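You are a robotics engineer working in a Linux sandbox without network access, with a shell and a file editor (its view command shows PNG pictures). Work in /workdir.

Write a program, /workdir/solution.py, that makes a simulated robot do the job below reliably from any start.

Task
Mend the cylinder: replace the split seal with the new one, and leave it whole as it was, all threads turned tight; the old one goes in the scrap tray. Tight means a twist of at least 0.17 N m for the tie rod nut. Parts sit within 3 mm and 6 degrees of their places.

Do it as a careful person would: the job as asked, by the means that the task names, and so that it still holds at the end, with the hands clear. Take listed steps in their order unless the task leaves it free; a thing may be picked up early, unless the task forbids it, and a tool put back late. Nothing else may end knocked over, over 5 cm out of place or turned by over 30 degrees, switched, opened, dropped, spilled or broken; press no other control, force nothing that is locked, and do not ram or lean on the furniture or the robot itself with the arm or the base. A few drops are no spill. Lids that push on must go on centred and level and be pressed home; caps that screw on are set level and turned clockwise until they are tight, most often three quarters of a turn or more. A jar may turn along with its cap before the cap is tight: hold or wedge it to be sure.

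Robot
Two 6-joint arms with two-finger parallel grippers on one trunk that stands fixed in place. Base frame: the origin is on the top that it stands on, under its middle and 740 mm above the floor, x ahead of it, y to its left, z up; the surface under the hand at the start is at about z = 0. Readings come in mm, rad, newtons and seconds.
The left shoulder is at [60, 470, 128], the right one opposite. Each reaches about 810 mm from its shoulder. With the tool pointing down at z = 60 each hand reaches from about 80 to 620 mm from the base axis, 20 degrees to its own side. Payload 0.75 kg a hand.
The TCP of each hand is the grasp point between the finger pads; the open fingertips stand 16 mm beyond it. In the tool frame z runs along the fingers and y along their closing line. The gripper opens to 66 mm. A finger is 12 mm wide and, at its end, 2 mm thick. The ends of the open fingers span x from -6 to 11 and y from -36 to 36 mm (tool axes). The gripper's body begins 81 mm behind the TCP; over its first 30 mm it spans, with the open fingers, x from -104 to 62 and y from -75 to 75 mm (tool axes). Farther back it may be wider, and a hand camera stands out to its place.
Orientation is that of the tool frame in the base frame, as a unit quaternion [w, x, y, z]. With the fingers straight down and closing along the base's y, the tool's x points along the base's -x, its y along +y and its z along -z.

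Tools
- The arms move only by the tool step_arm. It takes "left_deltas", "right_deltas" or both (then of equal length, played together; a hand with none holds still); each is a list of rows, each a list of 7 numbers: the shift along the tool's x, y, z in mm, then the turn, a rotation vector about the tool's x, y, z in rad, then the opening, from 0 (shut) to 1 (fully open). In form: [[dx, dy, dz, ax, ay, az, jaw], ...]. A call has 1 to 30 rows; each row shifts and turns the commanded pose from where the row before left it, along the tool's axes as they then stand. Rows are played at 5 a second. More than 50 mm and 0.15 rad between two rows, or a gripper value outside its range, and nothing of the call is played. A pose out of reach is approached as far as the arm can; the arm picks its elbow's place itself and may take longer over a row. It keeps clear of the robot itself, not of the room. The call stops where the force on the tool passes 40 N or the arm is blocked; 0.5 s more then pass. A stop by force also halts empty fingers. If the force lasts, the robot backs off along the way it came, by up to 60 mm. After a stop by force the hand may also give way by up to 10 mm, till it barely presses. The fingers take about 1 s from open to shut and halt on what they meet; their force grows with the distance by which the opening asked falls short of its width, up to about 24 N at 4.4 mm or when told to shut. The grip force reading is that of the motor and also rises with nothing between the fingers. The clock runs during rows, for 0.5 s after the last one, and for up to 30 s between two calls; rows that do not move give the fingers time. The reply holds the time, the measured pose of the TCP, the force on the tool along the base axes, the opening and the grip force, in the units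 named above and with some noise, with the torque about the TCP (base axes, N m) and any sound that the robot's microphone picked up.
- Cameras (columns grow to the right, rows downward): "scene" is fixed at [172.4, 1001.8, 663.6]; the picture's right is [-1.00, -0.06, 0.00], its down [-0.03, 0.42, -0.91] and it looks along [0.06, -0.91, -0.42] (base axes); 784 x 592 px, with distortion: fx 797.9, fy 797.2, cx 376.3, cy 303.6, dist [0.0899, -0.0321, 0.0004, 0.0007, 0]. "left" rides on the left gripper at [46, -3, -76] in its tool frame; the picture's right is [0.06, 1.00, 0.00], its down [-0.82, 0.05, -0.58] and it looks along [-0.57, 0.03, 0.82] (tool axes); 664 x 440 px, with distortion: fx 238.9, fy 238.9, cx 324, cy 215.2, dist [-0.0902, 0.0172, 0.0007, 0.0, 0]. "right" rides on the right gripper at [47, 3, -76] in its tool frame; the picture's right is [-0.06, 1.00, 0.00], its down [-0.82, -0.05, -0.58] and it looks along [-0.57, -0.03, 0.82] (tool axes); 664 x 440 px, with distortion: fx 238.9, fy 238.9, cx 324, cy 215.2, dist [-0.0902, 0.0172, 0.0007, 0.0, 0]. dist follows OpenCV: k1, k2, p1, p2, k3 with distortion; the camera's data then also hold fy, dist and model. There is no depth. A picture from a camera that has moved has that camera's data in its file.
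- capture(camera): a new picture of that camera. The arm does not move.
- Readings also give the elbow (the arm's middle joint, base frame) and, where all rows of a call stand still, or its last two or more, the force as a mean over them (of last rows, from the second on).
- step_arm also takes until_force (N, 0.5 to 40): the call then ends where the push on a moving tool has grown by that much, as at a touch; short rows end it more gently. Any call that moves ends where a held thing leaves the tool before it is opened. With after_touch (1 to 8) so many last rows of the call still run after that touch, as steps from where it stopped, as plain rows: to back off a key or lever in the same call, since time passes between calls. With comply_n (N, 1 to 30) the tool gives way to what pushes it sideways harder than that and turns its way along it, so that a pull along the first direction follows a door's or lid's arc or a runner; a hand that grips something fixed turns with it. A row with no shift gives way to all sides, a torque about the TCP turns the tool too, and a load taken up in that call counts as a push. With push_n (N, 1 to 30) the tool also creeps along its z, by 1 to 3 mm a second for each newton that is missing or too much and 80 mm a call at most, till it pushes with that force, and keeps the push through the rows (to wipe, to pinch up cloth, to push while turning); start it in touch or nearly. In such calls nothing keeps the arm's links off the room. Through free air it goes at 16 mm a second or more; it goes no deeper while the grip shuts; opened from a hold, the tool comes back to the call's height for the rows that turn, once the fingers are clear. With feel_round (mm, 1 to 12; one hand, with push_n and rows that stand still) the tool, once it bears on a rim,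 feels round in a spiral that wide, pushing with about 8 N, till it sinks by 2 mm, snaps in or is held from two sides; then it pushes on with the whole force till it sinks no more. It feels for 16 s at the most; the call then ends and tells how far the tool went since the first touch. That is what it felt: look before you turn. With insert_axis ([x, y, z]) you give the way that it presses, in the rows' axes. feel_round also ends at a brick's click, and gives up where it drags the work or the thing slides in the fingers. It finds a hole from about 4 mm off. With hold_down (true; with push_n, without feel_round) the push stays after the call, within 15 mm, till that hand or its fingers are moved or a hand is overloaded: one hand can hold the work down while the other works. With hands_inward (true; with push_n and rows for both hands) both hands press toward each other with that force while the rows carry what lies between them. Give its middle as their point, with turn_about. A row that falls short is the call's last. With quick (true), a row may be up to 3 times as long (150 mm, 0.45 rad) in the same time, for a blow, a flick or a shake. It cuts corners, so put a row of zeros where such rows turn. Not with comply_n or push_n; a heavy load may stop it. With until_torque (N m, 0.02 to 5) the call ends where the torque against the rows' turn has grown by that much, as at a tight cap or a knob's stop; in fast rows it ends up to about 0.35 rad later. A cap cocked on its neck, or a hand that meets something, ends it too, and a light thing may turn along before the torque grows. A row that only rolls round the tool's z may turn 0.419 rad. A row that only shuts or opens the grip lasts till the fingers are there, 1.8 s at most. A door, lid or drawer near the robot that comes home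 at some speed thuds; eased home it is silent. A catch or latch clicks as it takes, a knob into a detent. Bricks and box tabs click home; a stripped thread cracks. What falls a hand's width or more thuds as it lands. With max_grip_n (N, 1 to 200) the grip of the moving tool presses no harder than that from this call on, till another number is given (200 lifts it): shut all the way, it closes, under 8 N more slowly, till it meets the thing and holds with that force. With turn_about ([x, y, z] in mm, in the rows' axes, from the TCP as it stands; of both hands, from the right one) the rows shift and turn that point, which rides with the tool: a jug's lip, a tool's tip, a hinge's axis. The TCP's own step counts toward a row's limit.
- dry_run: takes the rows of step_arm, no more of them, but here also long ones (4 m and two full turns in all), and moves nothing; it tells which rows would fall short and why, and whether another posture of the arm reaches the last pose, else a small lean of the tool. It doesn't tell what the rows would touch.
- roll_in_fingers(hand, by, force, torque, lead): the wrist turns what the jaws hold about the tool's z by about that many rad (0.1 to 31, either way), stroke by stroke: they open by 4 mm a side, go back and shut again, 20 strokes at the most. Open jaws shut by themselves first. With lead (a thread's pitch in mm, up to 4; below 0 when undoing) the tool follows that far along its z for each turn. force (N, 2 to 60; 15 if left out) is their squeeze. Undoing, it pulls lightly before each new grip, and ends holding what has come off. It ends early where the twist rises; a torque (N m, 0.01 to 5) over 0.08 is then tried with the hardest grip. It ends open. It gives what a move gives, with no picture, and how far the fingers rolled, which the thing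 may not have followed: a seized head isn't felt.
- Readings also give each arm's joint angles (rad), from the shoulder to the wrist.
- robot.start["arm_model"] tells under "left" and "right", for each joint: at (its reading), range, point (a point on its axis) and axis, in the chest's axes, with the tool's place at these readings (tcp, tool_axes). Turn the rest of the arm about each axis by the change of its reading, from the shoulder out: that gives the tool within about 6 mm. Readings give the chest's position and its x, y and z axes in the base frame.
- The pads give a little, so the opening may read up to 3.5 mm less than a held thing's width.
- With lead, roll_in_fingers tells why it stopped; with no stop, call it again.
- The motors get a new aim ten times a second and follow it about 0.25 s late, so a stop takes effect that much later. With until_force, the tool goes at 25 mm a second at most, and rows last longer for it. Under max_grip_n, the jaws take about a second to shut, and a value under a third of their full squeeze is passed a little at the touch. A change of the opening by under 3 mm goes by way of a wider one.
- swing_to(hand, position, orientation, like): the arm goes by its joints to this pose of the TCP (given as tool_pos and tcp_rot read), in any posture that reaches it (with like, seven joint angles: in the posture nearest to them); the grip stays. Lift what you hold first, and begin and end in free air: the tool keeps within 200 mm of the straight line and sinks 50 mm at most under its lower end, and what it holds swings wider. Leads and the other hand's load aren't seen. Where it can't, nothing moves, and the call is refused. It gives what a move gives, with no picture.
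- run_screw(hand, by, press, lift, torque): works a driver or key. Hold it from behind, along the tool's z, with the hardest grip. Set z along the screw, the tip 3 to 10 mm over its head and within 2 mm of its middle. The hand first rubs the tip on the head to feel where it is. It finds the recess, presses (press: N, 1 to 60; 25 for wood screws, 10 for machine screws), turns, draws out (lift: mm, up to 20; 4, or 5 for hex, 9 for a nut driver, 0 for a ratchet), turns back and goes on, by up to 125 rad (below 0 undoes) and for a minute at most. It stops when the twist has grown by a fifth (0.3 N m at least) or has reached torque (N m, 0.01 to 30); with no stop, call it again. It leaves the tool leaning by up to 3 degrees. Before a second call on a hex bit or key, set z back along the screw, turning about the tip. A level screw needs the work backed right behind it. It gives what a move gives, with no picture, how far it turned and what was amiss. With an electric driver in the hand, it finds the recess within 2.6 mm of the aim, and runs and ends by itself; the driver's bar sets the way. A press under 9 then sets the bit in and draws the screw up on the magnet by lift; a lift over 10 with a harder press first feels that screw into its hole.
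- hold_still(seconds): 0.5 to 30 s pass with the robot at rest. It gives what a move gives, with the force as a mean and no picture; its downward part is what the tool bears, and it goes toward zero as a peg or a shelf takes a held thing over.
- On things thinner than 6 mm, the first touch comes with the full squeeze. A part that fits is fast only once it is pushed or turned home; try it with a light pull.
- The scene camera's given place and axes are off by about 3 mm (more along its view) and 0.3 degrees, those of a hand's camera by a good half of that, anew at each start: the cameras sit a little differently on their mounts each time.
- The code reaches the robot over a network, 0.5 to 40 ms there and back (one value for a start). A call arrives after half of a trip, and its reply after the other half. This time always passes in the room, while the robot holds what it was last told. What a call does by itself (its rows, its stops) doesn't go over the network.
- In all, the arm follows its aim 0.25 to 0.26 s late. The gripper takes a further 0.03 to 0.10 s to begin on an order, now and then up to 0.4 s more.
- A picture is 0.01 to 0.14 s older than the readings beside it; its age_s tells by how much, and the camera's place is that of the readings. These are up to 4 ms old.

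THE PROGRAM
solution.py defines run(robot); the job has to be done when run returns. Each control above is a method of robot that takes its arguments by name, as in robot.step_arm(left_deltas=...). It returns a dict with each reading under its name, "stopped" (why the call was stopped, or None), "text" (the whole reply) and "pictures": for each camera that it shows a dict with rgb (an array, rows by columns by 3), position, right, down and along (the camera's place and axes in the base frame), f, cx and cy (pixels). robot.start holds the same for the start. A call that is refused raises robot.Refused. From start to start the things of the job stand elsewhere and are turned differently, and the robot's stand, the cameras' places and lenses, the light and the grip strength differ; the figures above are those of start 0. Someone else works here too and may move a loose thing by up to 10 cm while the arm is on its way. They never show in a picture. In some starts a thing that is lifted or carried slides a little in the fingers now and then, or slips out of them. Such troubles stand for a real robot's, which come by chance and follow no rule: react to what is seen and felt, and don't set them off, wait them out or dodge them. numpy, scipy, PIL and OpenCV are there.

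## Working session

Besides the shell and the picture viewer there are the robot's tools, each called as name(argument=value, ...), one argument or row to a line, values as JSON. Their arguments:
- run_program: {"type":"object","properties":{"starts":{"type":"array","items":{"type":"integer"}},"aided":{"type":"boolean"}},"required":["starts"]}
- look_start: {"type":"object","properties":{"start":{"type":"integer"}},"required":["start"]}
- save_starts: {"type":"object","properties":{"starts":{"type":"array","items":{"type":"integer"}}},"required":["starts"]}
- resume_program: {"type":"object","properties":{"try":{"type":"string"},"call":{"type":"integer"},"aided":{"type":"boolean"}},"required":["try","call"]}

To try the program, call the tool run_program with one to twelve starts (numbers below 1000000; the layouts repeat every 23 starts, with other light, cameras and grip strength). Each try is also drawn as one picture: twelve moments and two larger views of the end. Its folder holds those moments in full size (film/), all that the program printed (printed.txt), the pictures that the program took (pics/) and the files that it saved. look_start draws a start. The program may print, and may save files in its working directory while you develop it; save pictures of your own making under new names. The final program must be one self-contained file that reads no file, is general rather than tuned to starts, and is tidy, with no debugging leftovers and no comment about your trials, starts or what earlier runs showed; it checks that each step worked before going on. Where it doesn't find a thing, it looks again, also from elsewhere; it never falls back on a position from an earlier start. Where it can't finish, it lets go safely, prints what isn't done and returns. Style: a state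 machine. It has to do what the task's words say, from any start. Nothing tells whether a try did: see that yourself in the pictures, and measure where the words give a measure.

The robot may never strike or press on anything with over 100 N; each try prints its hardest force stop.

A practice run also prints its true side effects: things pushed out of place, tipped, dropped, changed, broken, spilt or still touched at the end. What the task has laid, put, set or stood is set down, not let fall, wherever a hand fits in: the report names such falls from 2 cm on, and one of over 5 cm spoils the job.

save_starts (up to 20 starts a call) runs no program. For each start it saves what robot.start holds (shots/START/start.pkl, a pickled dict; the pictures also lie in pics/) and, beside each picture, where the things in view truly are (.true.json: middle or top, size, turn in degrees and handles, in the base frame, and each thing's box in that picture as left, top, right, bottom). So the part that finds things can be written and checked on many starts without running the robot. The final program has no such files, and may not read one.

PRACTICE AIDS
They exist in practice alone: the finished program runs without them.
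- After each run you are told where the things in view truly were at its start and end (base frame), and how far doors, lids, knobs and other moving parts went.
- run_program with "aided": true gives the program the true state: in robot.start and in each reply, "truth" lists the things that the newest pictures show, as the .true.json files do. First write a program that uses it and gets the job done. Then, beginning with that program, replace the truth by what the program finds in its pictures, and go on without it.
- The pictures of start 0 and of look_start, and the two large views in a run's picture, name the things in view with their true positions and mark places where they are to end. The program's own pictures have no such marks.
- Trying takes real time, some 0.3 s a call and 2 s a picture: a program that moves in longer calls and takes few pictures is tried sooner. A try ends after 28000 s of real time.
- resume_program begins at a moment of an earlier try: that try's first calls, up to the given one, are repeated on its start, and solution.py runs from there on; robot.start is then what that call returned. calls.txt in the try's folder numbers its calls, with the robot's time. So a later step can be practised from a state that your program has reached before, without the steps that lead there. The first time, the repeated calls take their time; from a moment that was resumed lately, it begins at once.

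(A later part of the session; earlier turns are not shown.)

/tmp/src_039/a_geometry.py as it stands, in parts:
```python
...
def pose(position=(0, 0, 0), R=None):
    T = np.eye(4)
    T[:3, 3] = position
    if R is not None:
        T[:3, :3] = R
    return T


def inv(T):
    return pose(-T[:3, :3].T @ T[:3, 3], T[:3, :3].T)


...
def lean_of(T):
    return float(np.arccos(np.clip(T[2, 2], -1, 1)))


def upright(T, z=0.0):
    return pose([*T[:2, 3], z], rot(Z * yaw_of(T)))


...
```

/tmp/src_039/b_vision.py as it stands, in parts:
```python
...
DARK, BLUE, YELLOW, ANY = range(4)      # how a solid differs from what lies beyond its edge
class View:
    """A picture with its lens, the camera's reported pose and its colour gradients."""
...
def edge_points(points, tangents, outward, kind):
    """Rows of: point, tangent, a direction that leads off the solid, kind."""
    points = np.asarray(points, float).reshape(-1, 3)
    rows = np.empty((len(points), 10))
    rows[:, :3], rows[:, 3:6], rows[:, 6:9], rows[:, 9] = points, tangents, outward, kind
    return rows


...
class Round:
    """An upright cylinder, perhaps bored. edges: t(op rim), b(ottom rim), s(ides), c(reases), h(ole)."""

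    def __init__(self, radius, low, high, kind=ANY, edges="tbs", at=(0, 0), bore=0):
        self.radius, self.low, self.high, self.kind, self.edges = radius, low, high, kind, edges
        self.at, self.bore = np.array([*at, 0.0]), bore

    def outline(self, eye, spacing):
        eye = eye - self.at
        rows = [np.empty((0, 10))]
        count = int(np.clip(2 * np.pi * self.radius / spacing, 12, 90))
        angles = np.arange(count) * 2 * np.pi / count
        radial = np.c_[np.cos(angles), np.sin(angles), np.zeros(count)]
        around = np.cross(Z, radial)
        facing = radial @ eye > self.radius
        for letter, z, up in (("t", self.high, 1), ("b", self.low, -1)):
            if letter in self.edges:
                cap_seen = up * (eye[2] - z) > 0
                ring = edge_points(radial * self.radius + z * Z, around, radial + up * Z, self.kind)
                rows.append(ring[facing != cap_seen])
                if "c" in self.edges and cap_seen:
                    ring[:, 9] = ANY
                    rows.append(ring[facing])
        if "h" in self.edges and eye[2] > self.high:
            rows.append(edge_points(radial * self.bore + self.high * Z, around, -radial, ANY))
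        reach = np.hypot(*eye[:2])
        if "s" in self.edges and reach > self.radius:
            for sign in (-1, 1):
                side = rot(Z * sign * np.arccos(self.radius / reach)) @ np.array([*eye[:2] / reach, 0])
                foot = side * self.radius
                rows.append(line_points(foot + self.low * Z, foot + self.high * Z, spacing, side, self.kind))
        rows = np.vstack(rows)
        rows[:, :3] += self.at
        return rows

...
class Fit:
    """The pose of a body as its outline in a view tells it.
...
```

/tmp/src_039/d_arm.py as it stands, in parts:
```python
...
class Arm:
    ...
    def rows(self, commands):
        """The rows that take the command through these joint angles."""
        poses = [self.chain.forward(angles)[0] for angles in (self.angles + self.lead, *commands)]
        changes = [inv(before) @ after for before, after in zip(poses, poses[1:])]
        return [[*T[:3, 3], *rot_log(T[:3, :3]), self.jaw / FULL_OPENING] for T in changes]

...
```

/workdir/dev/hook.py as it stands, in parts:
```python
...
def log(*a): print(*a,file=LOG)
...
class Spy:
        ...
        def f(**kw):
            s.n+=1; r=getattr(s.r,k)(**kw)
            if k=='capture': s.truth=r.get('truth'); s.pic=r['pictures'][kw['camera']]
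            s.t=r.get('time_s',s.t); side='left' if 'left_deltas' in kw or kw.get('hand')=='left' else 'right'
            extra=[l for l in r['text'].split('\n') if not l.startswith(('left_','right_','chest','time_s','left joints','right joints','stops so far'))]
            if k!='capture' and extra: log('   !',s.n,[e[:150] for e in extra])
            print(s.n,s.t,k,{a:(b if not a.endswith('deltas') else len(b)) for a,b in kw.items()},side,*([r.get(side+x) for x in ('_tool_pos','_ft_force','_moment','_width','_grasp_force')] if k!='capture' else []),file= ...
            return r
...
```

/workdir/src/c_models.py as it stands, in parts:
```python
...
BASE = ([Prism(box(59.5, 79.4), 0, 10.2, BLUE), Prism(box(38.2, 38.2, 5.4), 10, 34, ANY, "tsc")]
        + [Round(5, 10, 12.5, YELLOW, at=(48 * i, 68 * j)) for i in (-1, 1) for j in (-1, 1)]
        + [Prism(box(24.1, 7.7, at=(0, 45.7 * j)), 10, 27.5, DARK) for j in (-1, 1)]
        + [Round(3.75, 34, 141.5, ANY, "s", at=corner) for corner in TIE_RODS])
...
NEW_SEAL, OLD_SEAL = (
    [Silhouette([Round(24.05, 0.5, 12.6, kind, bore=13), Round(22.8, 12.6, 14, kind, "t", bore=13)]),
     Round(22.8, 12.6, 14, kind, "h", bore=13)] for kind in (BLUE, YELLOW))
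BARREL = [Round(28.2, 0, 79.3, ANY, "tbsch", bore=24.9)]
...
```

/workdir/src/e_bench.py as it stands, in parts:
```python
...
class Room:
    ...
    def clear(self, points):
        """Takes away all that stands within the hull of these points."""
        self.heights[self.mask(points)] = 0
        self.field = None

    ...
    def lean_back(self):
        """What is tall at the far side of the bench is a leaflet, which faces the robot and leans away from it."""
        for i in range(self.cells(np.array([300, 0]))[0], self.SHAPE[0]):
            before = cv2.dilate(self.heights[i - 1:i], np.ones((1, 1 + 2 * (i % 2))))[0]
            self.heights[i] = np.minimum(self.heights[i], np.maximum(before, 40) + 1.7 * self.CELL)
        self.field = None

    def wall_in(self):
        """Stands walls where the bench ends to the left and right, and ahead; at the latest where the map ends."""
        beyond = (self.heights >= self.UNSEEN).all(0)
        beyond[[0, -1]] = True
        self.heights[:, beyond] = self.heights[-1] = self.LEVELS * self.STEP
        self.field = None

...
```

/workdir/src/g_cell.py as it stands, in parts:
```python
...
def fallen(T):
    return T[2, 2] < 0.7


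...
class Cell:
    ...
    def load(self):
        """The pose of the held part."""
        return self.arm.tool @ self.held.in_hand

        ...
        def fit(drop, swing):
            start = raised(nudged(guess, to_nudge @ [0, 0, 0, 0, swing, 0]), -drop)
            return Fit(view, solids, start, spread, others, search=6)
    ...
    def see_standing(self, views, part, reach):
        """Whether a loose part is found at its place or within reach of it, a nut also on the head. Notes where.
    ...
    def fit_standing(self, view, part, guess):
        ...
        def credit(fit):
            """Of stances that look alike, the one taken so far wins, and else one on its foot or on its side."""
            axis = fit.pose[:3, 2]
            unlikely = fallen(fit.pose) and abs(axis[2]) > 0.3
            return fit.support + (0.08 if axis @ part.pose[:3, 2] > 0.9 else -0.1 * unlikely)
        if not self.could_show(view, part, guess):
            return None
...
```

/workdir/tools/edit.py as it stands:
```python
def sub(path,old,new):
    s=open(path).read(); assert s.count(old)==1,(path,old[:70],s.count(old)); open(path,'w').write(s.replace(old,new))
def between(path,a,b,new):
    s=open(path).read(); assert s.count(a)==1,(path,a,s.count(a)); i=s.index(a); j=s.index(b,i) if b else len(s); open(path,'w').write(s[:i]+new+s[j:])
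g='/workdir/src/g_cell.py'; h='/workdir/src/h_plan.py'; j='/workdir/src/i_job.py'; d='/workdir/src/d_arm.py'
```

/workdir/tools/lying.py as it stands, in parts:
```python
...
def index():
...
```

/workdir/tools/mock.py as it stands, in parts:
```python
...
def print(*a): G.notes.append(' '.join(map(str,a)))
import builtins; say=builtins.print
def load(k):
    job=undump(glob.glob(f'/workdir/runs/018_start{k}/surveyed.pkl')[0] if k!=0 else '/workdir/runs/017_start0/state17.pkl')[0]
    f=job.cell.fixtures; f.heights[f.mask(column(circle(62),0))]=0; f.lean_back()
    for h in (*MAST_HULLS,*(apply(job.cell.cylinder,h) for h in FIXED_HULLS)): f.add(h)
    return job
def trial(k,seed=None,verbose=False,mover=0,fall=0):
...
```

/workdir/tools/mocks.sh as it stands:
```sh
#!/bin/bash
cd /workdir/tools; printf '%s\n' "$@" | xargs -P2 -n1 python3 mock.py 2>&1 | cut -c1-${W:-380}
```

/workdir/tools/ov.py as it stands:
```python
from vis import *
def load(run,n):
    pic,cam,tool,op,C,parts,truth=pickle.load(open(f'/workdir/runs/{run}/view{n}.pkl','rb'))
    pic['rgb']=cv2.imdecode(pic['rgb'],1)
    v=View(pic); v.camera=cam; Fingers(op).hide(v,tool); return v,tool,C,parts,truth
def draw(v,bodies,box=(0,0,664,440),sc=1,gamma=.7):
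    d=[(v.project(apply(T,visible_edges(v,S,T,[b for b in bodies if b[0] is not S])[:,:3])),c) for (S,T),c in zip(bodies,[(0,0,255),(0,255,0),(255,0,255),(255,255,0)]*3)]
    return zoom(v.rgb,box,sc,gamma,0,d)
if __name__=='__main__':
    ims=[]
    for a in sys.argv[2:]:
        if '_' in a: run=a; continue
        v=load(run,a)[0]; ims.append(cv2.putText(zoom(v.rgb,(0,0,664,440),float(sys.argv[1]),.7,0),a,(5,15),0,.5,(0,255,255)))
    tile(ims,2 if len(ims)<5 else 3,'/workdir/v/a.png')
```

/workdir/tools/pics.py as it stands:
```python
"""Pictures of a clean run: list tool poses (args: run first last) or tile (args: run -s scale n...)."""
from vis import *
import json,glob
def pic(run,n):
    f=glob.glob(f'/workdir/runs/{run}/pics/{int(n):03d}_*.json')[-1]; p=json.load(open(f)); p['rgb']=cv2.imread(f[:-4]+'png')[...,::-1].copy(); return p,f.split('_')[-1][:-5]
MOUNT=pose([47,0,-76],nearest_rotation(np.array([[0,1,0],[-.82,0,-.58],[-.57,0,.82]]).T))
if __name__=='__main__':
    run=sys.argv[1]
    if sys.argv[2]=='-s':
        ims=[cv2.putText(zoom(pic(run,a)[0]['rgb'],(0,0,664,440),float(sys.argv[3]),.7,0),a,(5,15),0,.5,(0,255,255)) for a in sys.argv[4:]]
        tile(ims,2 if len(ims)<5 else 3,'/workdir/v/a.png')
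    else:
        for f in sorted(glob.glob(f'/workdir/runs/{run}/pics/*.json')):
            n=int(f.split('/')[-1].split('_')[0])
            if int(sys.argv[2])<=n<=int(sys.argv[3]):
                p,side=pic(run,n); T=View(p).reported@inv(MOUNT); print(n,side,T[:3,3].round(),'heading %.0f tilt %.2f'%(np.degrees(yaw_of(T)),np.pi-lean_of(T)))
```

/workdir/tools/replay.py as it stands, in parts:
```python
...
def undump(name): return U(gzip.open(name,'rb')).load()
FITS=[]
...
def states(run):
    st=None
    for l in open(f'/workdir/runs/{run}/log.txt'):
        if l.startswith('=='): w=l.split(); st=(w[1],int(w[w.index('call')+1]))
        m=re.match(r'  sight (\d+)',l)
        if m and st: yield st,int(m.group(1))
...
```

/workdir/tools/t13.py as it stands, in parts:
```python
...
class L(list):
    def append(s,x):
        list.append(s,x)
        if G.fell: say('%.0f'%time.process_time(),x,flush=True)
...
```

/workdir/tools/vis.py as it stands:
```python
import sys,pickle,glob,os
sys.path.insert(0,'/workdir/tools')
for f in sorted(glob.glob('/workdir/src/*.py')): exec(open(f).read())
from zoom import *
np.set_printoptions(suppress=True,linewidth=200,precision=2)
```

View /workdir/v/a.png

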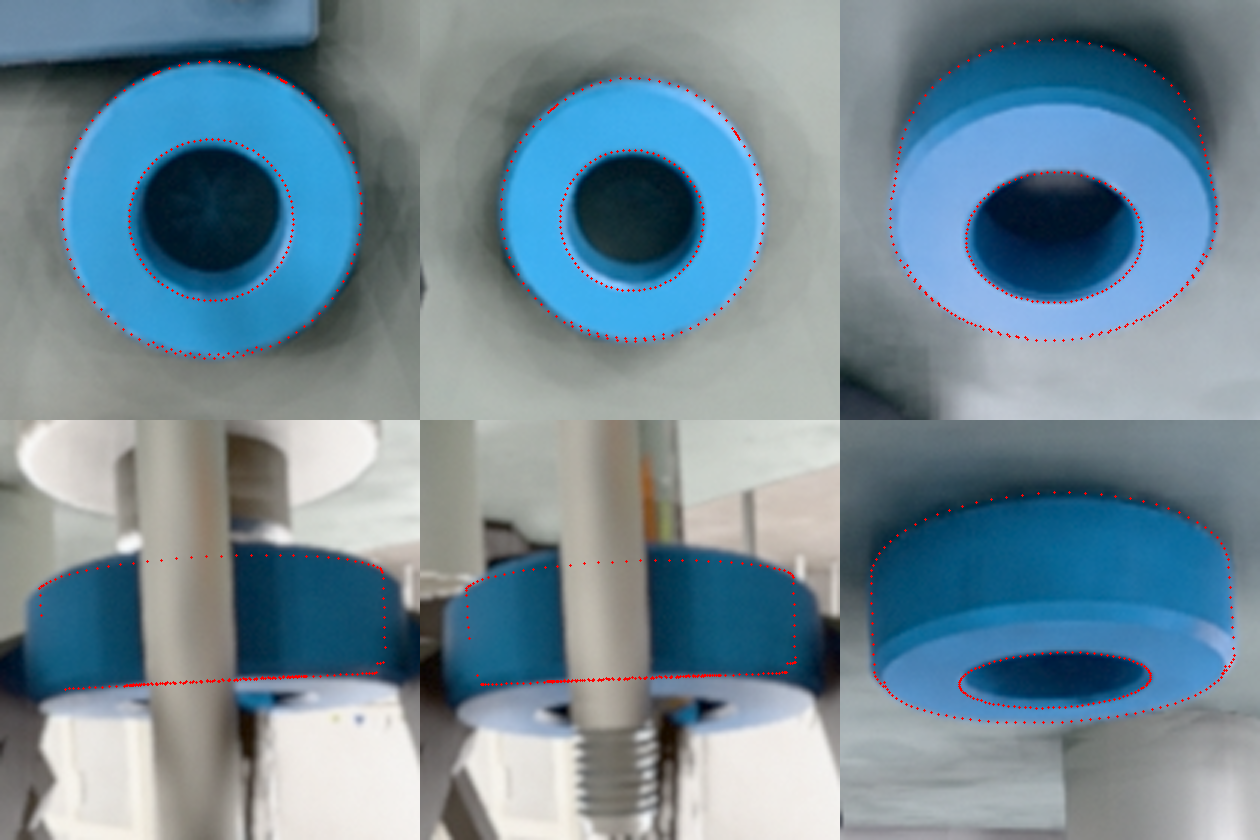

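```bash
cd /workdir/tools; python3 - <<'E'
from edit import *
sub(g,'''            """Of stances that look alike, the one taken so far wins, and else one on its foot or on its side."""
            axis = fit.pose[:3, 2]
            unlikely = fallen(fit.pose) and abs(axis[2]) > 0.3
            return fit.support + (0.08 if axis @ part.pose[:3, 2] > 0.9 else -0.1 * unlikely)
''','''            """Of stances that look alike, the one taken so far wins, and else one flat on its foot or on its side."""
            axis, cocked = fit.pose[:3, 2], 0 if fallen(fit.pose) else lean_of(fit.pose)
            unlikely = fallen(fit.pose) and abs(axis[2]) > 0.3
            return fit.support - 0.4 * cocked + (0.08 if axis @ part.pose[:3, 2] > 0.9 else -0.1 * unlikely)
''')
E
cat > /tmp/d3.py <<'E'
import sys; sys.path.insert(0,'/workdir/tools')
from replay import *
from pics import pic
import glob
for n in (362,364,370,372,379,381,387,390,396,398):
    job,_=undump('/workdir/runs/040_start19/state327.pkl'); c=job.cell; p=job.part
    v=View(pic('039_start19',n)[0]); f=Fit(v,BASE,c.cylinder,[8,8,6,.04,.04,.04],search=30); v.camera=c.cylinder@inv(f.pose)@v.camera
    FITS.clear(); ok=c.see_standing([v],p,130); print(n,round(f.support,2),ok,p.pose[:3,3]+c.shift,[round(f.support,2) for f in FITS][:10])
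E
python3 /tmp/d3.py; python3 replay.py 040_start19 s 330 332 338 340; cat regress.py
```

```text
362 0.89 True [ 285.1  -207.8     1.21] [0.51, 0.51, 0.57, 0.6, 0.66, 0.62, 0.58, 0.56, 0.61, 0.57]
364 0.7 True [ 285.28 -205.22    1.44] [0.58, 0.58, 0.45, 0.56, 0.67, 0.44, 0.45, 0.49, 0.51, 0.49]
370 0.87 True [ 285.09 -205.36    1.06] [0.57, 0.57, 0.59, 0.67, 0.66, 0.57, 0.56, 0.56, 0.6, 0.6]
372 0.72 True [ 285.4  -205.13    0.11] [0.6, 0.6, 0.48, 0.58, 0.19, 0.44, 0.47, 0.5, 0.51, 0.47]
379 0.87 True [ 285.12 -205.3     0.86] [0.59, 0.59, 0.62, 0.68, 0.67, 0.67, 0.56, 0.58, 0.61, 0.63]
381 0.74 True [ 285.37 -205.27    0.18] [0.59, 0.59, 0.44, 0.58, 0.67, 0.44, 0.45, 0.5, 0.53, 0.46]
387 0.88 True [ 283.48 -207.02    1.98] [0.57, 0.57, 0.64, 0.69, 0.66, 0.63, 0.55, 0.58, 0.61, 0.59]
390 0.73 True [ 285.31 -207.7    -0.48] [0.58, 0.57, 0.47, 0.53, 0.69, 0.43, 0.45, 0.49, 0.53, 0.49]
396 0.87 True [ 285.04 -205.34    1.04] [0.58, 0.58, 0.61, 0.67, 0.67, 0.64, 0.55, 0.56, 0.64, 0.57]
398 0.34 True [ 283.22 -207.78    0.69] [0.53, 0.53, 0.49, 0.55, 0.67, 0.46, 0.46, 0.53, 0.5, 0.49]
040_start19 330 FETCH new seal True [ 285. -208.    9.] lean 0 az 0 truth ([285.0, -207.0, 7.0], 0, -66.0) best [0.63, 0.67, 0.68] 10 0.3s
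040_start19 332 FETCH new seal True [ 285. -205.    9.] lean 0 az 0 truth ([285.0, -207.0, 7.0], 0, -66.0) best [0.62, 0.62, 0.68] 10 0.3s
040_start19 338 FETCH new seal True [ 285. -205.    9.] lean 0 az 0 truth ([285.0, -207.0, 7.0], 0, -66.0) best [0.66, 0.68, 0.68] 10 0.3s
040_start19 340 FETCH new seal True [ 285. -205.    9.] lean 0 az 0 truth ([285.0, -207.0, 7.0], 0, -66.0) best [0.59, 0.6, 0.68] 10 0.3s
"""Replays the bench looks (PARK, FETCH) and mounted looks of finished runs through the present code; prints the odd ones."""
import sys; from replay import *
import io,contextlib
tot=bad=0
for run in sys.argv[1:]:
    L=open(f'/workdir/runs/{run}/log.txt').read().split('\n'); st=None; job=None
    for k,l in enumerate(L):
        if l.startswith('=='): w=l.split(); st=(w[1],int(w[w.index('call')+1])); job=None
        m=re.match(r'  sight (\d+)',l)
        if not m or not st or st[0]=='SURVEY': continue
        nxt=next((x for x in L[k+1:k+3] if not x.startswith('  move')),'')
        what='s' if nxt.startswith('  standing') else 'm' if nxt.startswith('  mounted') else None
        if not what: continue
        if job is None: job,_=undump(f'/workdir/runs/{run}/state{st[1]}.pkl')
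        c=job.cell; p=job.part; v,tool,C,parts,truth=load(run,int(m.group(1))); c.held=None
        for q,(nm,wh,T) in zip(c.parts,parts): q.where=Where[wh]; q.pose=T
        was='True' in nxt.split('[')[0]; FITS.clear()
        if what=='s': ok=c.see_standing([v],p,{'PARK':60,'FETCH':130}.get(st[0],450))
        else: ok=c.see_mounted(v,p,(0,p.kind.rest,*p.kind.gates) if st[0]=='SEARCH' else (0,THREAD/2,THREAD) if p.kind is NUT_KIND else (p.rise,))
        mid=p.middle[:3,3]+getattr(c,'shift',0); tr=truth_of(p,truth,mid); tot+=1
        err=np.array(tr['centre'])-mid if tr else np.zeros(3)
        if p.kind is HEAD_KIND: err[:2]=max(0,np.hypot(*err[:2])-6)
        if ok!=was or ok and (abs(err).max()>4.5 or (tr and abs(np.degrees(lean_of(p.pose))-tr['tilt'])>30)):
            bad+=1; print(run,m.group(1),st[0],what,p.name,ok,'was',was,err.round(),'lean %.0f'%np.degrees(lean_of(p.pose)),tr and tr['tilt'],sorted([round(f.support,2) for f in FITS if f.count>15])[-3:],flush=True)
print('total',tot,'odd',bad)
```

```bash
cd /workdir; diff -r /tmp/src_039 src | grep -c '^[<>]'; awk 'length>120{print FILENAME": "FNR}' src/*.py; cd tools; cat > /tmp/d4.py <<'E'
import sys; sys.path.insert(0,'/workdir/tools')
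from replay import *
def M(b,z): return [NEW_SEAL[0],Round(22.8,12.6,z,BLUE,"h",bore=b)]
opts=[(13,14),(12.7,14),(12.5,14),(12.5,13.6),(12.3,13.4)]
R=[]
for run in ['040_start19','040_start20']+['038_start%d'%k for k in range(230,242)]:
    for (name,n0),n in states(run):
        if name not in ('FETCH','PARK'): continue
        if not any(l.startswith(f'== {name} new seal call {n0} ') for l in open(f'/workdir/runs/{run}/log.txt')): continue
        v,tool,C,parts,truth=load(run,n); where,T=[(w,T) for nm,w,T in parts if nm=='new seal'][0]
        if where!='ON_BENCH': continue
        R.append([np.pi-lean_of(tool)]+[Fit(v,M(*o),upright(T),[5,5,2.5,.015,.015,.001],[(BASE,C)],search=14).support for o in opts])
R=np.array(R)
for lo,hi in ((0,.3),(.3,.7),(.7,1.2)):
    r=R[(R[:,0]>=lo)&(R[:,0]<hi),1:]; print(lo,hi,len(r),r.mean(0),r.min(0))
E
python3 /tmp/d4.py
```

```text
41
0 0.3 14 [0.7  0.71 0.74 0.75 0.88] [0.56 0.54 0.57 0.59 0.74]
0.3 0.7 3 [0.82 0.85 0.86 0.86 0.91] [0.73 0.82 0.84 0.83 0.83]
0.7 1.2 31 [0.85 0.8  0.76 0.79 0.79] [0.69 0.68 0.66 0.67 0.67]
```

```bash
cd /workdir/tools; sed -e 's/^NEW=.*/NEW={k:[M[0],Round(22.8,12.6,13.4,ANY,"h",bore=12.3)] for k,M in (("new seal",NEW_SEAL),("split seal",OLD_SEAL))}/' -e '/if min(row/d' sealreg.py > sealreg2.py; (python3 sealreg2.py 040_start19 040_start20 038_start23{0,1,2,3,4} > /tmp/s1.txt 2>&1 & python3 sealreg2.py 038_start23{5,6,7,8,9} 038_start241 > /tmp/s2.txt 2>&1; wait); cat /tmp/s1.txt /tmp/s2.txt | grep -v "^ max"
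```

```text
('split seal', 'HELD') 28 
 mean [  0.61 129.57   1.98  -0.2    2.02   0.54 129.04   1.6    0.16   2.07] 
 sd   [ 0.18 35.17  0.88  1.42  3.4   0.17 34.22  1.04  1.41  3.41] 
 min  [ 0.21 67.    0.41 -4.23 -3.41  0.12 71.    0.17 -3.67 -3.61] 
('new seal', 'ON_BENCH') 22 
 mean [  0.75 215.32   1.64   0.96   0.29   0.81 207.09   1.52   0.81   0.33] 
 sd   [ 0.13 21.46  0.79  0.94  0.24  0.07 17.42  0.81  0.69  0.21] 
 min  [  0.48 189.     0.3   -0.8    0.02   0.68 160.     0.11  -0.36   0.07] 
('new seal', 'HELD') 46 
 mean [  0.86 150.5    1.22   0.01   0.41   0.73 147.96   1.32   0.43   0.78] 
 sd   [ 0.08 34.44  0.66  0.72  1.48  0.06 35.17  0.72  0.69  1.48] 
 min  [  0.68 103.     0.12  -3.64  -2.16   0.61  84.     0.24  -3.29  -0.67] 
('new seal', 'MOUNTED') 7 
 mean [  0.79 152.57   0.36   0.16   0.64   0.74 147.     0.45   0.08   0.53] 
 sd   [0.04 3.66 0.21 0.07 0.12 0.04 2.93 0.2  0.05 0.18] 
 min  [  0.73 146.     0.03   0.1    0.54   0.69 143.     0.07  -0.02   0.2 ] 
('split seal', 'HELD') 24 
 mean [  0.65 143.33   1.9   -0.5    2.45   0.56 133.38   1.63  -0.02   2.14] 
 sd   [ 0.12 30.05  1.08  1.07  3.3   0.11 34.98  1.07  1.2   3.41] 
 min  [ 0.32 73.    0.25 -3.78 -5.52  0.22 59.    0.3  -3.69 -5.34] 
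('new seal', 'ON_BENCH') 18 
 mean [  0.79 211.78   1.59   1.     0.51   0.84 210.28   1.51   0.94   0.31] 
 sd   [ 0.1  18.63  0.76  1.19  0.38  0.09 10.59  0.84  1.03  0.18] 
 min  [  0.61 185.     0.49  -1.     0.04   0.72 186.     0.06  -0.86   0.07] 
('new seal', 'HELD') 42 
 mean [  0.87 150.33   1.41   0.16   0.12   0.73 147.38   1.1    0.67   0.5 ] 
 sd   [ 0.07 35.51  0.69  0.77  0.6   0.09 35.89  0.73  0.68  0.7 ] 
 min  [  0.7  108.     0.25  -0.95  -0.96   0.61 104.     0.15  -0.43  -0.66] 
('new seal', 'MOUNTED') 6 
 mean [  0.81 151.67   0.54   0.15   0.82   0.74 145.33   0.58   0.12   0.66] 
 sd   [0.04 2.81 0.18 0.08 0.12 0.07 1.25 0.24 0.09 0.16] 
 min  [  0.76 148.     0.35   0.07   0.68   0.66 143.     0.26   0.02   0.42] 
```

```bash
cd /workdir/tools; python3 - <<'E'
from edit import *
b='/workdir/src/b_vision.py'; c='/workdir/src/c_models.py'
sub(b,'''    """An upright cylinder, perhaps bored. edges: t(op rim), b(ottom rim), s(ides), c(reases), h(ole)."""

    def __init__(self, radius, low, high, kind=ANY, edges="tbs", at=(0, 0), bore=0):''','''    """An upright cylinder, perhaps bored. edges: t(op rim), b(ottom rim), s(ides), c(reases), h(ole).

    Of a hole with a chamfer, the lower rim is the one that shows from steeply above."""

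    def __init__(self, radius, low, high, kind=ANY, edges="tbs", at=(0, 0), bore=0, chamfer=0):''')
sub(b,"self.at, self.bore = np.array([*at, 0.0]), bore","self.at, self.bore, self.chamfer = np.array([*at, 0.0]), bore, chamfer")
sub(b,'''        if "h" in self.edges and eye[2] > self.high:
            rows.append(edge_points(radial * self.bore + self.high * Z, around, -radial, ANY))
        reach = np.hypot(*eye[:2])
''','''        reach = np.hypot(*eye[:2])
        if "h" in self.edges and eye[2] > self.high:
            sunk = self.chamfer * (eye[2] - self.high > 0.8 * reach)
            rows.append(edge_points(radial * (self.bore - sunk) + (self.high - sunk) * Z, around, -radial, ANY))
''')
sub(c,'''kind, "h", bore=13)] for''','''kind, "h", bore=13, chamfer=0.7)] for''')
E
sed -i '/if min(row/d' sealreg.py; (python3 sealreg.py 040_start19 040_start20 038_start23{0,1,2,3,4} > /tmp/s1.txt 2>&1 & python3 /tmp/d3.py; wait); grep -v "^ max\|^ sd" /tmp/s1.txt
```

```text
362 0.89 True [ 285.13 -205.38    0.65] [0.78]
364 0.7 True [ 285.29 -205.23    1.25] [0.77]
370 0.87 True [ 285.09 -205.38    0.82] [0.76]
372 0.72 True [ 285.44 -205.19   -0.27] [0.77]
379 0.87 True [ 285.11 -205.31    0.79] [0.76]
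381 0.74 True [ 285.4  -205.28   -0.08] [0.78]
387 0.88 True [ 285.11 -205.35    1.02] [0.74]
390 0.73 True [ 285.26 -205.35   -0.22] [0.76]
396 0.87 True [ 285.05 -205.35    0.85] [0.75]
398 0.34 True [ 283.26 -205.44    0.55] [0.76]
('split seal', 'HELD') 28 
 mean [  0.61 129.57   1.98  -0.2    2.02   0.61 128.79   1.98  -0.2    2.02] 
 min  [ 0.21 67.    0.41 -4.23 -3.41  0.21 67.    0.41 -4.23 -3.41] 
('new seal', 'ON_BENCH') 22 
 mean [  0.75 215.32   1.64   0.96   0.29   0.84 198.     1.64   0.76   0.21] 
 min  [  0.48 189.     0.3   -0.8    0.02   0.71 160.     0.3   -0.8    0.01] 
('new seal', 'HELD') 46 
 mean [  0.86 150.5    1.22   0.01   0.41   0.86 149.33   1.22  -0.03   0.42] 
 min  [  0.68 103.     0.12  -3.64  -2.16   0.68 103.     0.12  -3.64  -0.85] 
('new seal', 'MOUNTED') 7 
 mean [  0.79 152.57   0.36   0.16   0.64   0.79 152.57   0.36   0.16   0.64] 
 min  [  0.73 146.     0.03   0.1    0.54   0.73 146.     0.03   0.1    0.54] 
```

```bash
cd /workdir; cat > tools/margins.py <<'E'
import glob,re,sys,numpy as np
D={}
for f in sorted(sum((glob.glob(f'/workdir/runs/{r}_start*/log.txt') for r in sys.argv[1:]),[])):
    st=None; n=0
    for l in open(f):
        if l.startswith('=='): st=l.split()[1]; part=' '.join(l.split()[2:l.split().index('call')]); part='nut' if 'nut' in part else part
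        def sup(s):
            return [float(x.split('/')[0]) if '/' in x else int(x)/100 for x in s.split()]
        m=re.match(r'  sight (\d+) . (.*) fix',l)
        if m:
            n=m.group(1); s=sup(m.group(2))
            if s and st in ('UNSCREW','GRIP','FIT','SCREW','TIGHTEN'): D.setdefault(('locate',st,part),[]).append((max(s[-7:]) if len(s)>=7 and len(s) not in (11,) else s[-1],f.split('/')[-2],n))
        m=re.match(r'  standing (.*) (True|False) (.*?) \[',l)
        if m and st in ('FETCH','PARK') and sup(m.group(3)): D.setdefault(('stand',st,part),[]).append((sup(m.group(3))[0],f.split('/')[-2],n))
        m=re.match(r'  mounted [a-z ]*(.*) (True|False) ',l)
        if m and m.group(2)=='True': D.setdefault(('mount',st,part),[]).append((max(sup(m.group(1))),f.split('/')[-2],n))
for k,v in sorted(D.items()):
    v.sort(); print(k,len(v),'median %.2f'%v[len(v)//2][0],' '.join('%.2f(%s:%s)'%(a,b.replace('_start','/'),c) for a,b,c in v[:4]),[a for a,_,_ in v[4:12]])
E
python3 tools/margins.py 029 036 038 040
```

```text
('locate', 'FIT', 'barrel') 222 median 0.80 0.68(036/164:404) 0.68(036/171:402) 0.70(029/126:394) 0.70(036/171:424) [0.71, 0.72, 0.72, 0.72, 0.72, 0.72, 0.73, 0.73]
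('locate', 'FIT', 'head') 222 median 0.77 0.59(029/126:424) 0.60(036/171:455) 0.61(029/126:413) 0.61(036/167:425) [0.63, 0.64, 0.66, 0.67, 0.67, 0.67, 0.67, 0.67]
('locate', 'FIT', 'new seal') 236 median 0.76 0.39(036/166:353) 0.41(036/166:379) 0.45(036/166:404) 0.48(036/166:432) [0.52, 0.54, 0.57, 0.57, 0.58, 0.59, 0.6, 0.62]
('locate', 'FIT', 'nut') 435 median 0.81 0.61(029/120:502) 0.66(029/123:575) 0.67(029/117:451) 0.67(029/123:455) [0.67, 0.68, 0.68, 0.68, 0.68, 0.68, 0.69, 0.69]
('locate', 'GRIP', 'barrel') 152 median 0.76 0.67(029/126:269) 0.68(036/171:281) 0.68(036/171:283) 0.68(036/171:285) [0.69, 0.69, 0.7, 0.7, 0.7, 0.71, 0.71, 0.71]
('locate', 'GRIP', 'head') 111 median 0.79 0.68(036/171:257) 0.71(029/125:258) 0.72(036/171:259) 0.73(029/126:246) [0.74, 0.74, 0.75, 0.75, 0.75, 0.75, 0.75, 0.75]
('locate', 'GRIP', 'split seal') 148 median 0.73 0.60(029/126:304) 0.60(038/234:310) 0.61(036/165:323) 0.61(038/234:306) [0.62, 0.63, 0.63, 0.64, 0.64, 0.65, 0.65, 0.65]
('locate', 'SCREW', 'nut') 172 median 0.82 0.64(029/125:539) 0.68(029/126:502) 0.69(036/172:519) 0.70(029/121:686) [0.7, 0.71, 0.72, 0.73, 0.73, 0.73, 0.75, 0.75]
('locate', 'TIGHTEN', 'nut') 1092 median 0.84 0.67(036/162:1581) 0.67(036/169:865) 0.68(029/124:698) 0.68(036/162:1080) [0.7, 0.7, 0.7, 0.7, 0.71, 0.71, 0.71, 0.71]
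('locate', 'UNSCREW', 'nut') 304 median 0.84 0.70(029/120:20) 0.70(036/171:137) 0.72(029/125:135) 0.72(038/241:130) [0.73, 0.73, 0.73, 0.74, 0.75, 0.75, 0.75, 0.75]
('mount', 'FIT', 'barrel') 37 median 0.78 0.69(029/126:394) 0.72(036/166:500) 0.72(036/168:402) 0.73(029/123:408) [0.73, 0.73, 0.73, 0.73, 0.75, 0.75, 0.76, 0.76]
('mount', 'FIT', 'head') 37 median 0.85 0.77(029/123:441) 0.77(038/233:458) 0.80(036/164:450) 0.80(040/19:470) [0.81, 0.81, 0.81, 0.82, 0.82, 0.83, 0.83, 0.83]
('mount', 'FIT', 'new seal') 36 median 0.79 0.72(038/240:485) 0.73(040/20:379) 0.74(029/122:343) 0.74(029/123:363) [0.74, 0.74, 0.75, 0.76, 0.76, 0.76, 0.76, 0.77]
('mount', 'SCREW', 'nut') 152 median 0.90 0.73(036/167:620) 0.76(029/122:617) 0.76(029/125:672) 0.76(040/19:663) [0.76, 0.78, 0.79, 0.79, 0.79, 0.79, 0.81, 0.81]
('mount', 'SEARCH', 'barrel') 1 median 0.77 0.77(038/235:290) []
('mount', 'SEARCH', 'new seal') 1 median 0.93 0.93(036/166:471) []
('mount', 'SEARCH', 'nut') 5 median 1.00 0.97(029/123:560) 0.97(036/162:655) 1.00(036/161:128) 1.00(038/240:185) [1.0]
('mount', 'UNSCREW', 'nut') 3 median 0.97 0.94(036/161:133) 0.97(038/240:190) 0.98(038/240:209) []
('stand', 'FETCH', 'barrel') 76 median 0.93 0.11(036/163:384) 0.17(036/163:381) 0.76(038/235:423) 0.77(029/124:369) [0.77, 0.8, 0.83, 0.83, 0.84, 0.84, 0.85, 0.86]
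('stand', 'FETCH', 'head') 84 median 0.88 0.06(036/167:394) 0.07(029/116:394) 0.08(038/236:437) 0.09(038/236:440) [0.09, 0.12, 0.76, 0.76, 0.77, 0.78, 0.79, 0.8]
('stand', 'FETCH', 'new seal') 110 median 0.82 0.48(040/19:330) 0.48(040/19:338) 0.52(040/19:332) 0.52(040/19:340) [0.58, 0.58, 0.59, 0.6, 0.61, 0.64, 0.64, 0.65]
('stand', 'FETCH', 'nut') 310 median 0.94 0.00(029/118:433) 0.00(029/120:634) 0.00(029/125:677) 0.00(029/125:680) [0.0, 0.0, 0.0, 0.35, 0.68, 0.76, 0.77, 0.79]
('stand', 'PARK', 'barrel') 37 median 0.97 0.82(029/124:290) 0.83(038/235:315) 0.91(029/118:298) 0.91(029/120:289) [0.91, 0.91, 0.92, 0.93, 0.93, 0.93, 0.93, 0.94]
('stand', 'PARK', 'head') 36 median 0.87 0.40(040/19:272) 0.42(029/120:263) 0.79(038/233:277) 0.79(038/240:311) [0.8, 0.83, 0.83, 0.84, 0.85, 0.85, 0.85, 0.86]
('stand', 'PARK', 'new seal') 17 median 0.71 0.60(040/19:358) 0.66(038/235:373) 0.69(036/166:364) 0.70(036/161:376) [0.7, 0.7, 0.7, 0.71, 0.71, 0.72, 0.73, 0.73]
('stand', 'PARK', 'nut') 149 median 0.93 0.80(036/161:155) 0.81(029/120:719) 0.82(038/238:73) 0.82(038/241:241) [0.84, 0.85, 0.85, 0.85, 0.86, 0.86, 0.86, 0.86]
```

```bash
cd /workdir/tools; python3 - <<'E'
from edit import *
m='/workdir/tools/mock.py'
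sub(m,'''def load(k):
''','''def load(k):
    if k>=100 or k in (19,20):
        d=sorted(glob.glob(f'/workdir/runs/*_start{k}/log.txt'))[-1][:-7]; n=sorted(int(f.split('state')[-1][:-4]) for f in glob.glob(d+'state*.pkl'))[1]
        job=undump(f'{d}state{n}.pkl')[0]; job.cell.fixtures.wall_in(); return job
''')
sub(m,"f.lean_back()\n","f.lean_back(); f.wall_in()\n")
E
time W=330 ./mocks.sh 19 20 230 234 240 241 20/0/2 19/0/2 230/1/1 234/2/1 240/3/1 241/4/1
```

```text
OK  19/None cyl [ 238. -101.] tray [ 238. -333.] seal [ 280. -207.] steps 94 link 60  elbow 0.56 cpu 30
    GRIP split seal r [233. -96.] h-45 t1.0; SCRAP split seal r [ 236. -331.] h-45 t0.6; FETCH new seal r [ 280. -212.] h-90 t0.2; PARK new seal r [125.  27.] h26 t0.2; FETCH new seal l [125.  30.] h-135 t1.0; FIT new seal l [208. -71.] h-45 t1.0
OK  20/None cyl [ 245. -103.] tray [ 221. -275.] seal [ 86. -86.] steps 94 link 52  elbow 1.01 cpu 31
    GRIP split seal r [240. -98.] h-45 t1.0; SCRAP split seal r [ 223. -276.] h135 t0.6; FETCH new seal r [ 88. -86.] h180 t0.4; PARK new seal r [ 464. -559.] h-41 t0.4; FETCH new seal r [ 458. -562.] h15 t1.0; FIT new seal r [215. -73.] h-45 t1.0
OK  230/None cyl [246.   9.] tray [ 266. -167.] seal [125. -61.] steps 90 link 76  elbow 0.67 cpu 30
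    GRIP split seal r [251.   4.] h135 t1.0; SCRAP split seal r [ 267. -169.] h105 t0.6; FETCH new seal r [122. -68.] h60 t1.0; FIT new seal r [276. -21.] h135 t1.0
OK  234/None cyl [247.   1.] tray [ 183. -187.] seal [ 316. -159.] steps 90 link 38  elbow 0.64 cpu 31
    GRIP split seal r [253.  -4.] h135 t1.0; SCRAP split seal r [ 186. -188.] h165 t0.6; FETCH new seal r [ 319. -165.] h120 t1.0; FIT new seal r [277. -29.] h135 t1.0
OK  241/None cyl [243.  -3.] tray [ 287. -151.] seal [109. -60.] steps 90 link 96  elbow 0.74 cpu 29
    GRIP split seal r [248.  -8.] h135 t1.0; SCRAP split seal r [ 285. -151.] h0 t0.6; FETCH new seal r [110. -67.] h105 t1.0; FIT new seal r [273. -33.] h135 t1.0
OK  240/None cyl [249.   9.] tray [ 253. -283.] seal [ 138. -120.] steps 94 link 75  elbow 0.67 cpu 33
    GRIP split seal r [254.   3.] h135 t1.0; SCRAP split seal r [ 255. -285.] h135 t0.6; FETCH new seal r [ 141. -121.] h-15 t0.0; PARK new seal r [ 393. -292.] h-29 t0.0; FETCH new seal r [ 394. -296.] h120 t1.0; FIT new seal r [279. -21.] h135 t1.0
OK  20/0 cyl [ 245. -103.] tray [ 221. -275.] seal [ 86. -86.] steps 98 link 52  elbow 0.98 cpu 32
    GRIP split seal r [240. -98.] h-45 t1.0; SCRAP split seal r [ 223. -276.] h135 t0.6; FETCH new seal r [ 88. -86.] h180 t0.4; PARK new seal r [ 464. -559.] h-41 t0.4; moved new seal [ 483. -653.]; FETCH new seal r [ 457. -562.] h15 t1.0; FETCH new seal r [ 483. -646.] h-90 t1.0; FIT new seal r [215. -73.] h-45 t1.0; moved hea
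OK  19/0 cyl [ 238. -101.] tray [ 238. -333.] seal [ 280. -207.] steps 98 link 60  elbow 0.56 cpu 31
    GRIP split seal r [233. -96.] h-45 t1.0; SCRAP split seal r [ 236. -331.] h-45 t0.6; FETCH new seal r [ 280. -212.] h-90 t0.2; PARK new seal r [125.  27.] h26 t0.2; moved new seal [179.  68.]; FETCH new seal l [125.  30.] h-135 t1.0; FETCH new seal l [186.  70.] h-165 t1.0; FIT new seal l [208. -71.] h-45 t1.0; moved barrel 
OK  230/1 cyl [246.   9.] tray [ 257. -283.] seal [370. -33.] steps 92 link 71  elbow 0.67 cpu 27
    GRIP split seal r [251.   4.] h135 t1.0; SCRAP split seal r [ 258. -285.] h120 t0.6; FETCH new seal r [370. -40.] h90 t1.0; FIT new seal r [276. -21.] h135 t1.0; moved head [123. 235.]
OK  234/2 cyl [247.   1.] tray [ 194. -179.] seal [332. 117.] steps 104 link 38  elbow 0.52 cpu 46
    GRIP split seal r [253.  -4.] h135 t1.0; SCRAP split seal r [ 196. -180.] h165 t0.6; FETCH new seal l [328. 117.] h-180 t0.0; PARK new seal l [122. -83.] h-55 t0.0; FETCH new seal r [123. -85.] h-60 t0.2; PARK new seal r [ 485. -381.] h-17 t0.2; FETCH new seal r [ 485. -385.] h135 t1.0; FIT new seal r [277. -29.] h135 t1.0; 
OK  240/3 cyl [249.   9.] tray [ 161. -146.] seal [114.  69.] steps 92 link 78  elbow 0.67 cpu 28
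    GRIP split seal r [254.   3.] h135 t1.0; SCRAP split seal r [ 163. -147.] h165 t0.6; moved new seal [ 98. 130.]; FETCH new seal l [118.  75.] h-120 t1.0; FETCH new seal l [104. 134.] h-150 t1.0; FIT new seal l [279.  39.] h-135 t1.0
OK  241/4 cyl [243.  -3.] tray [ 368. -187.] seal [383.  75.] steps 92 link 66  elbow 0.71 cpu 30
    GRIP split seal r [248.  -8.] h135 t1.0; SCRAP split seal r [ 365. -186.] h-15 t0.6; FETCH new seal l [378.  80.] h-45 t1.0; FIT new seal l [273.  27.] h-135 t1.0; moved barrel [ 223. -237.]
real	3m23.696s
user	5m40.074s
sys	0m40.689s
```

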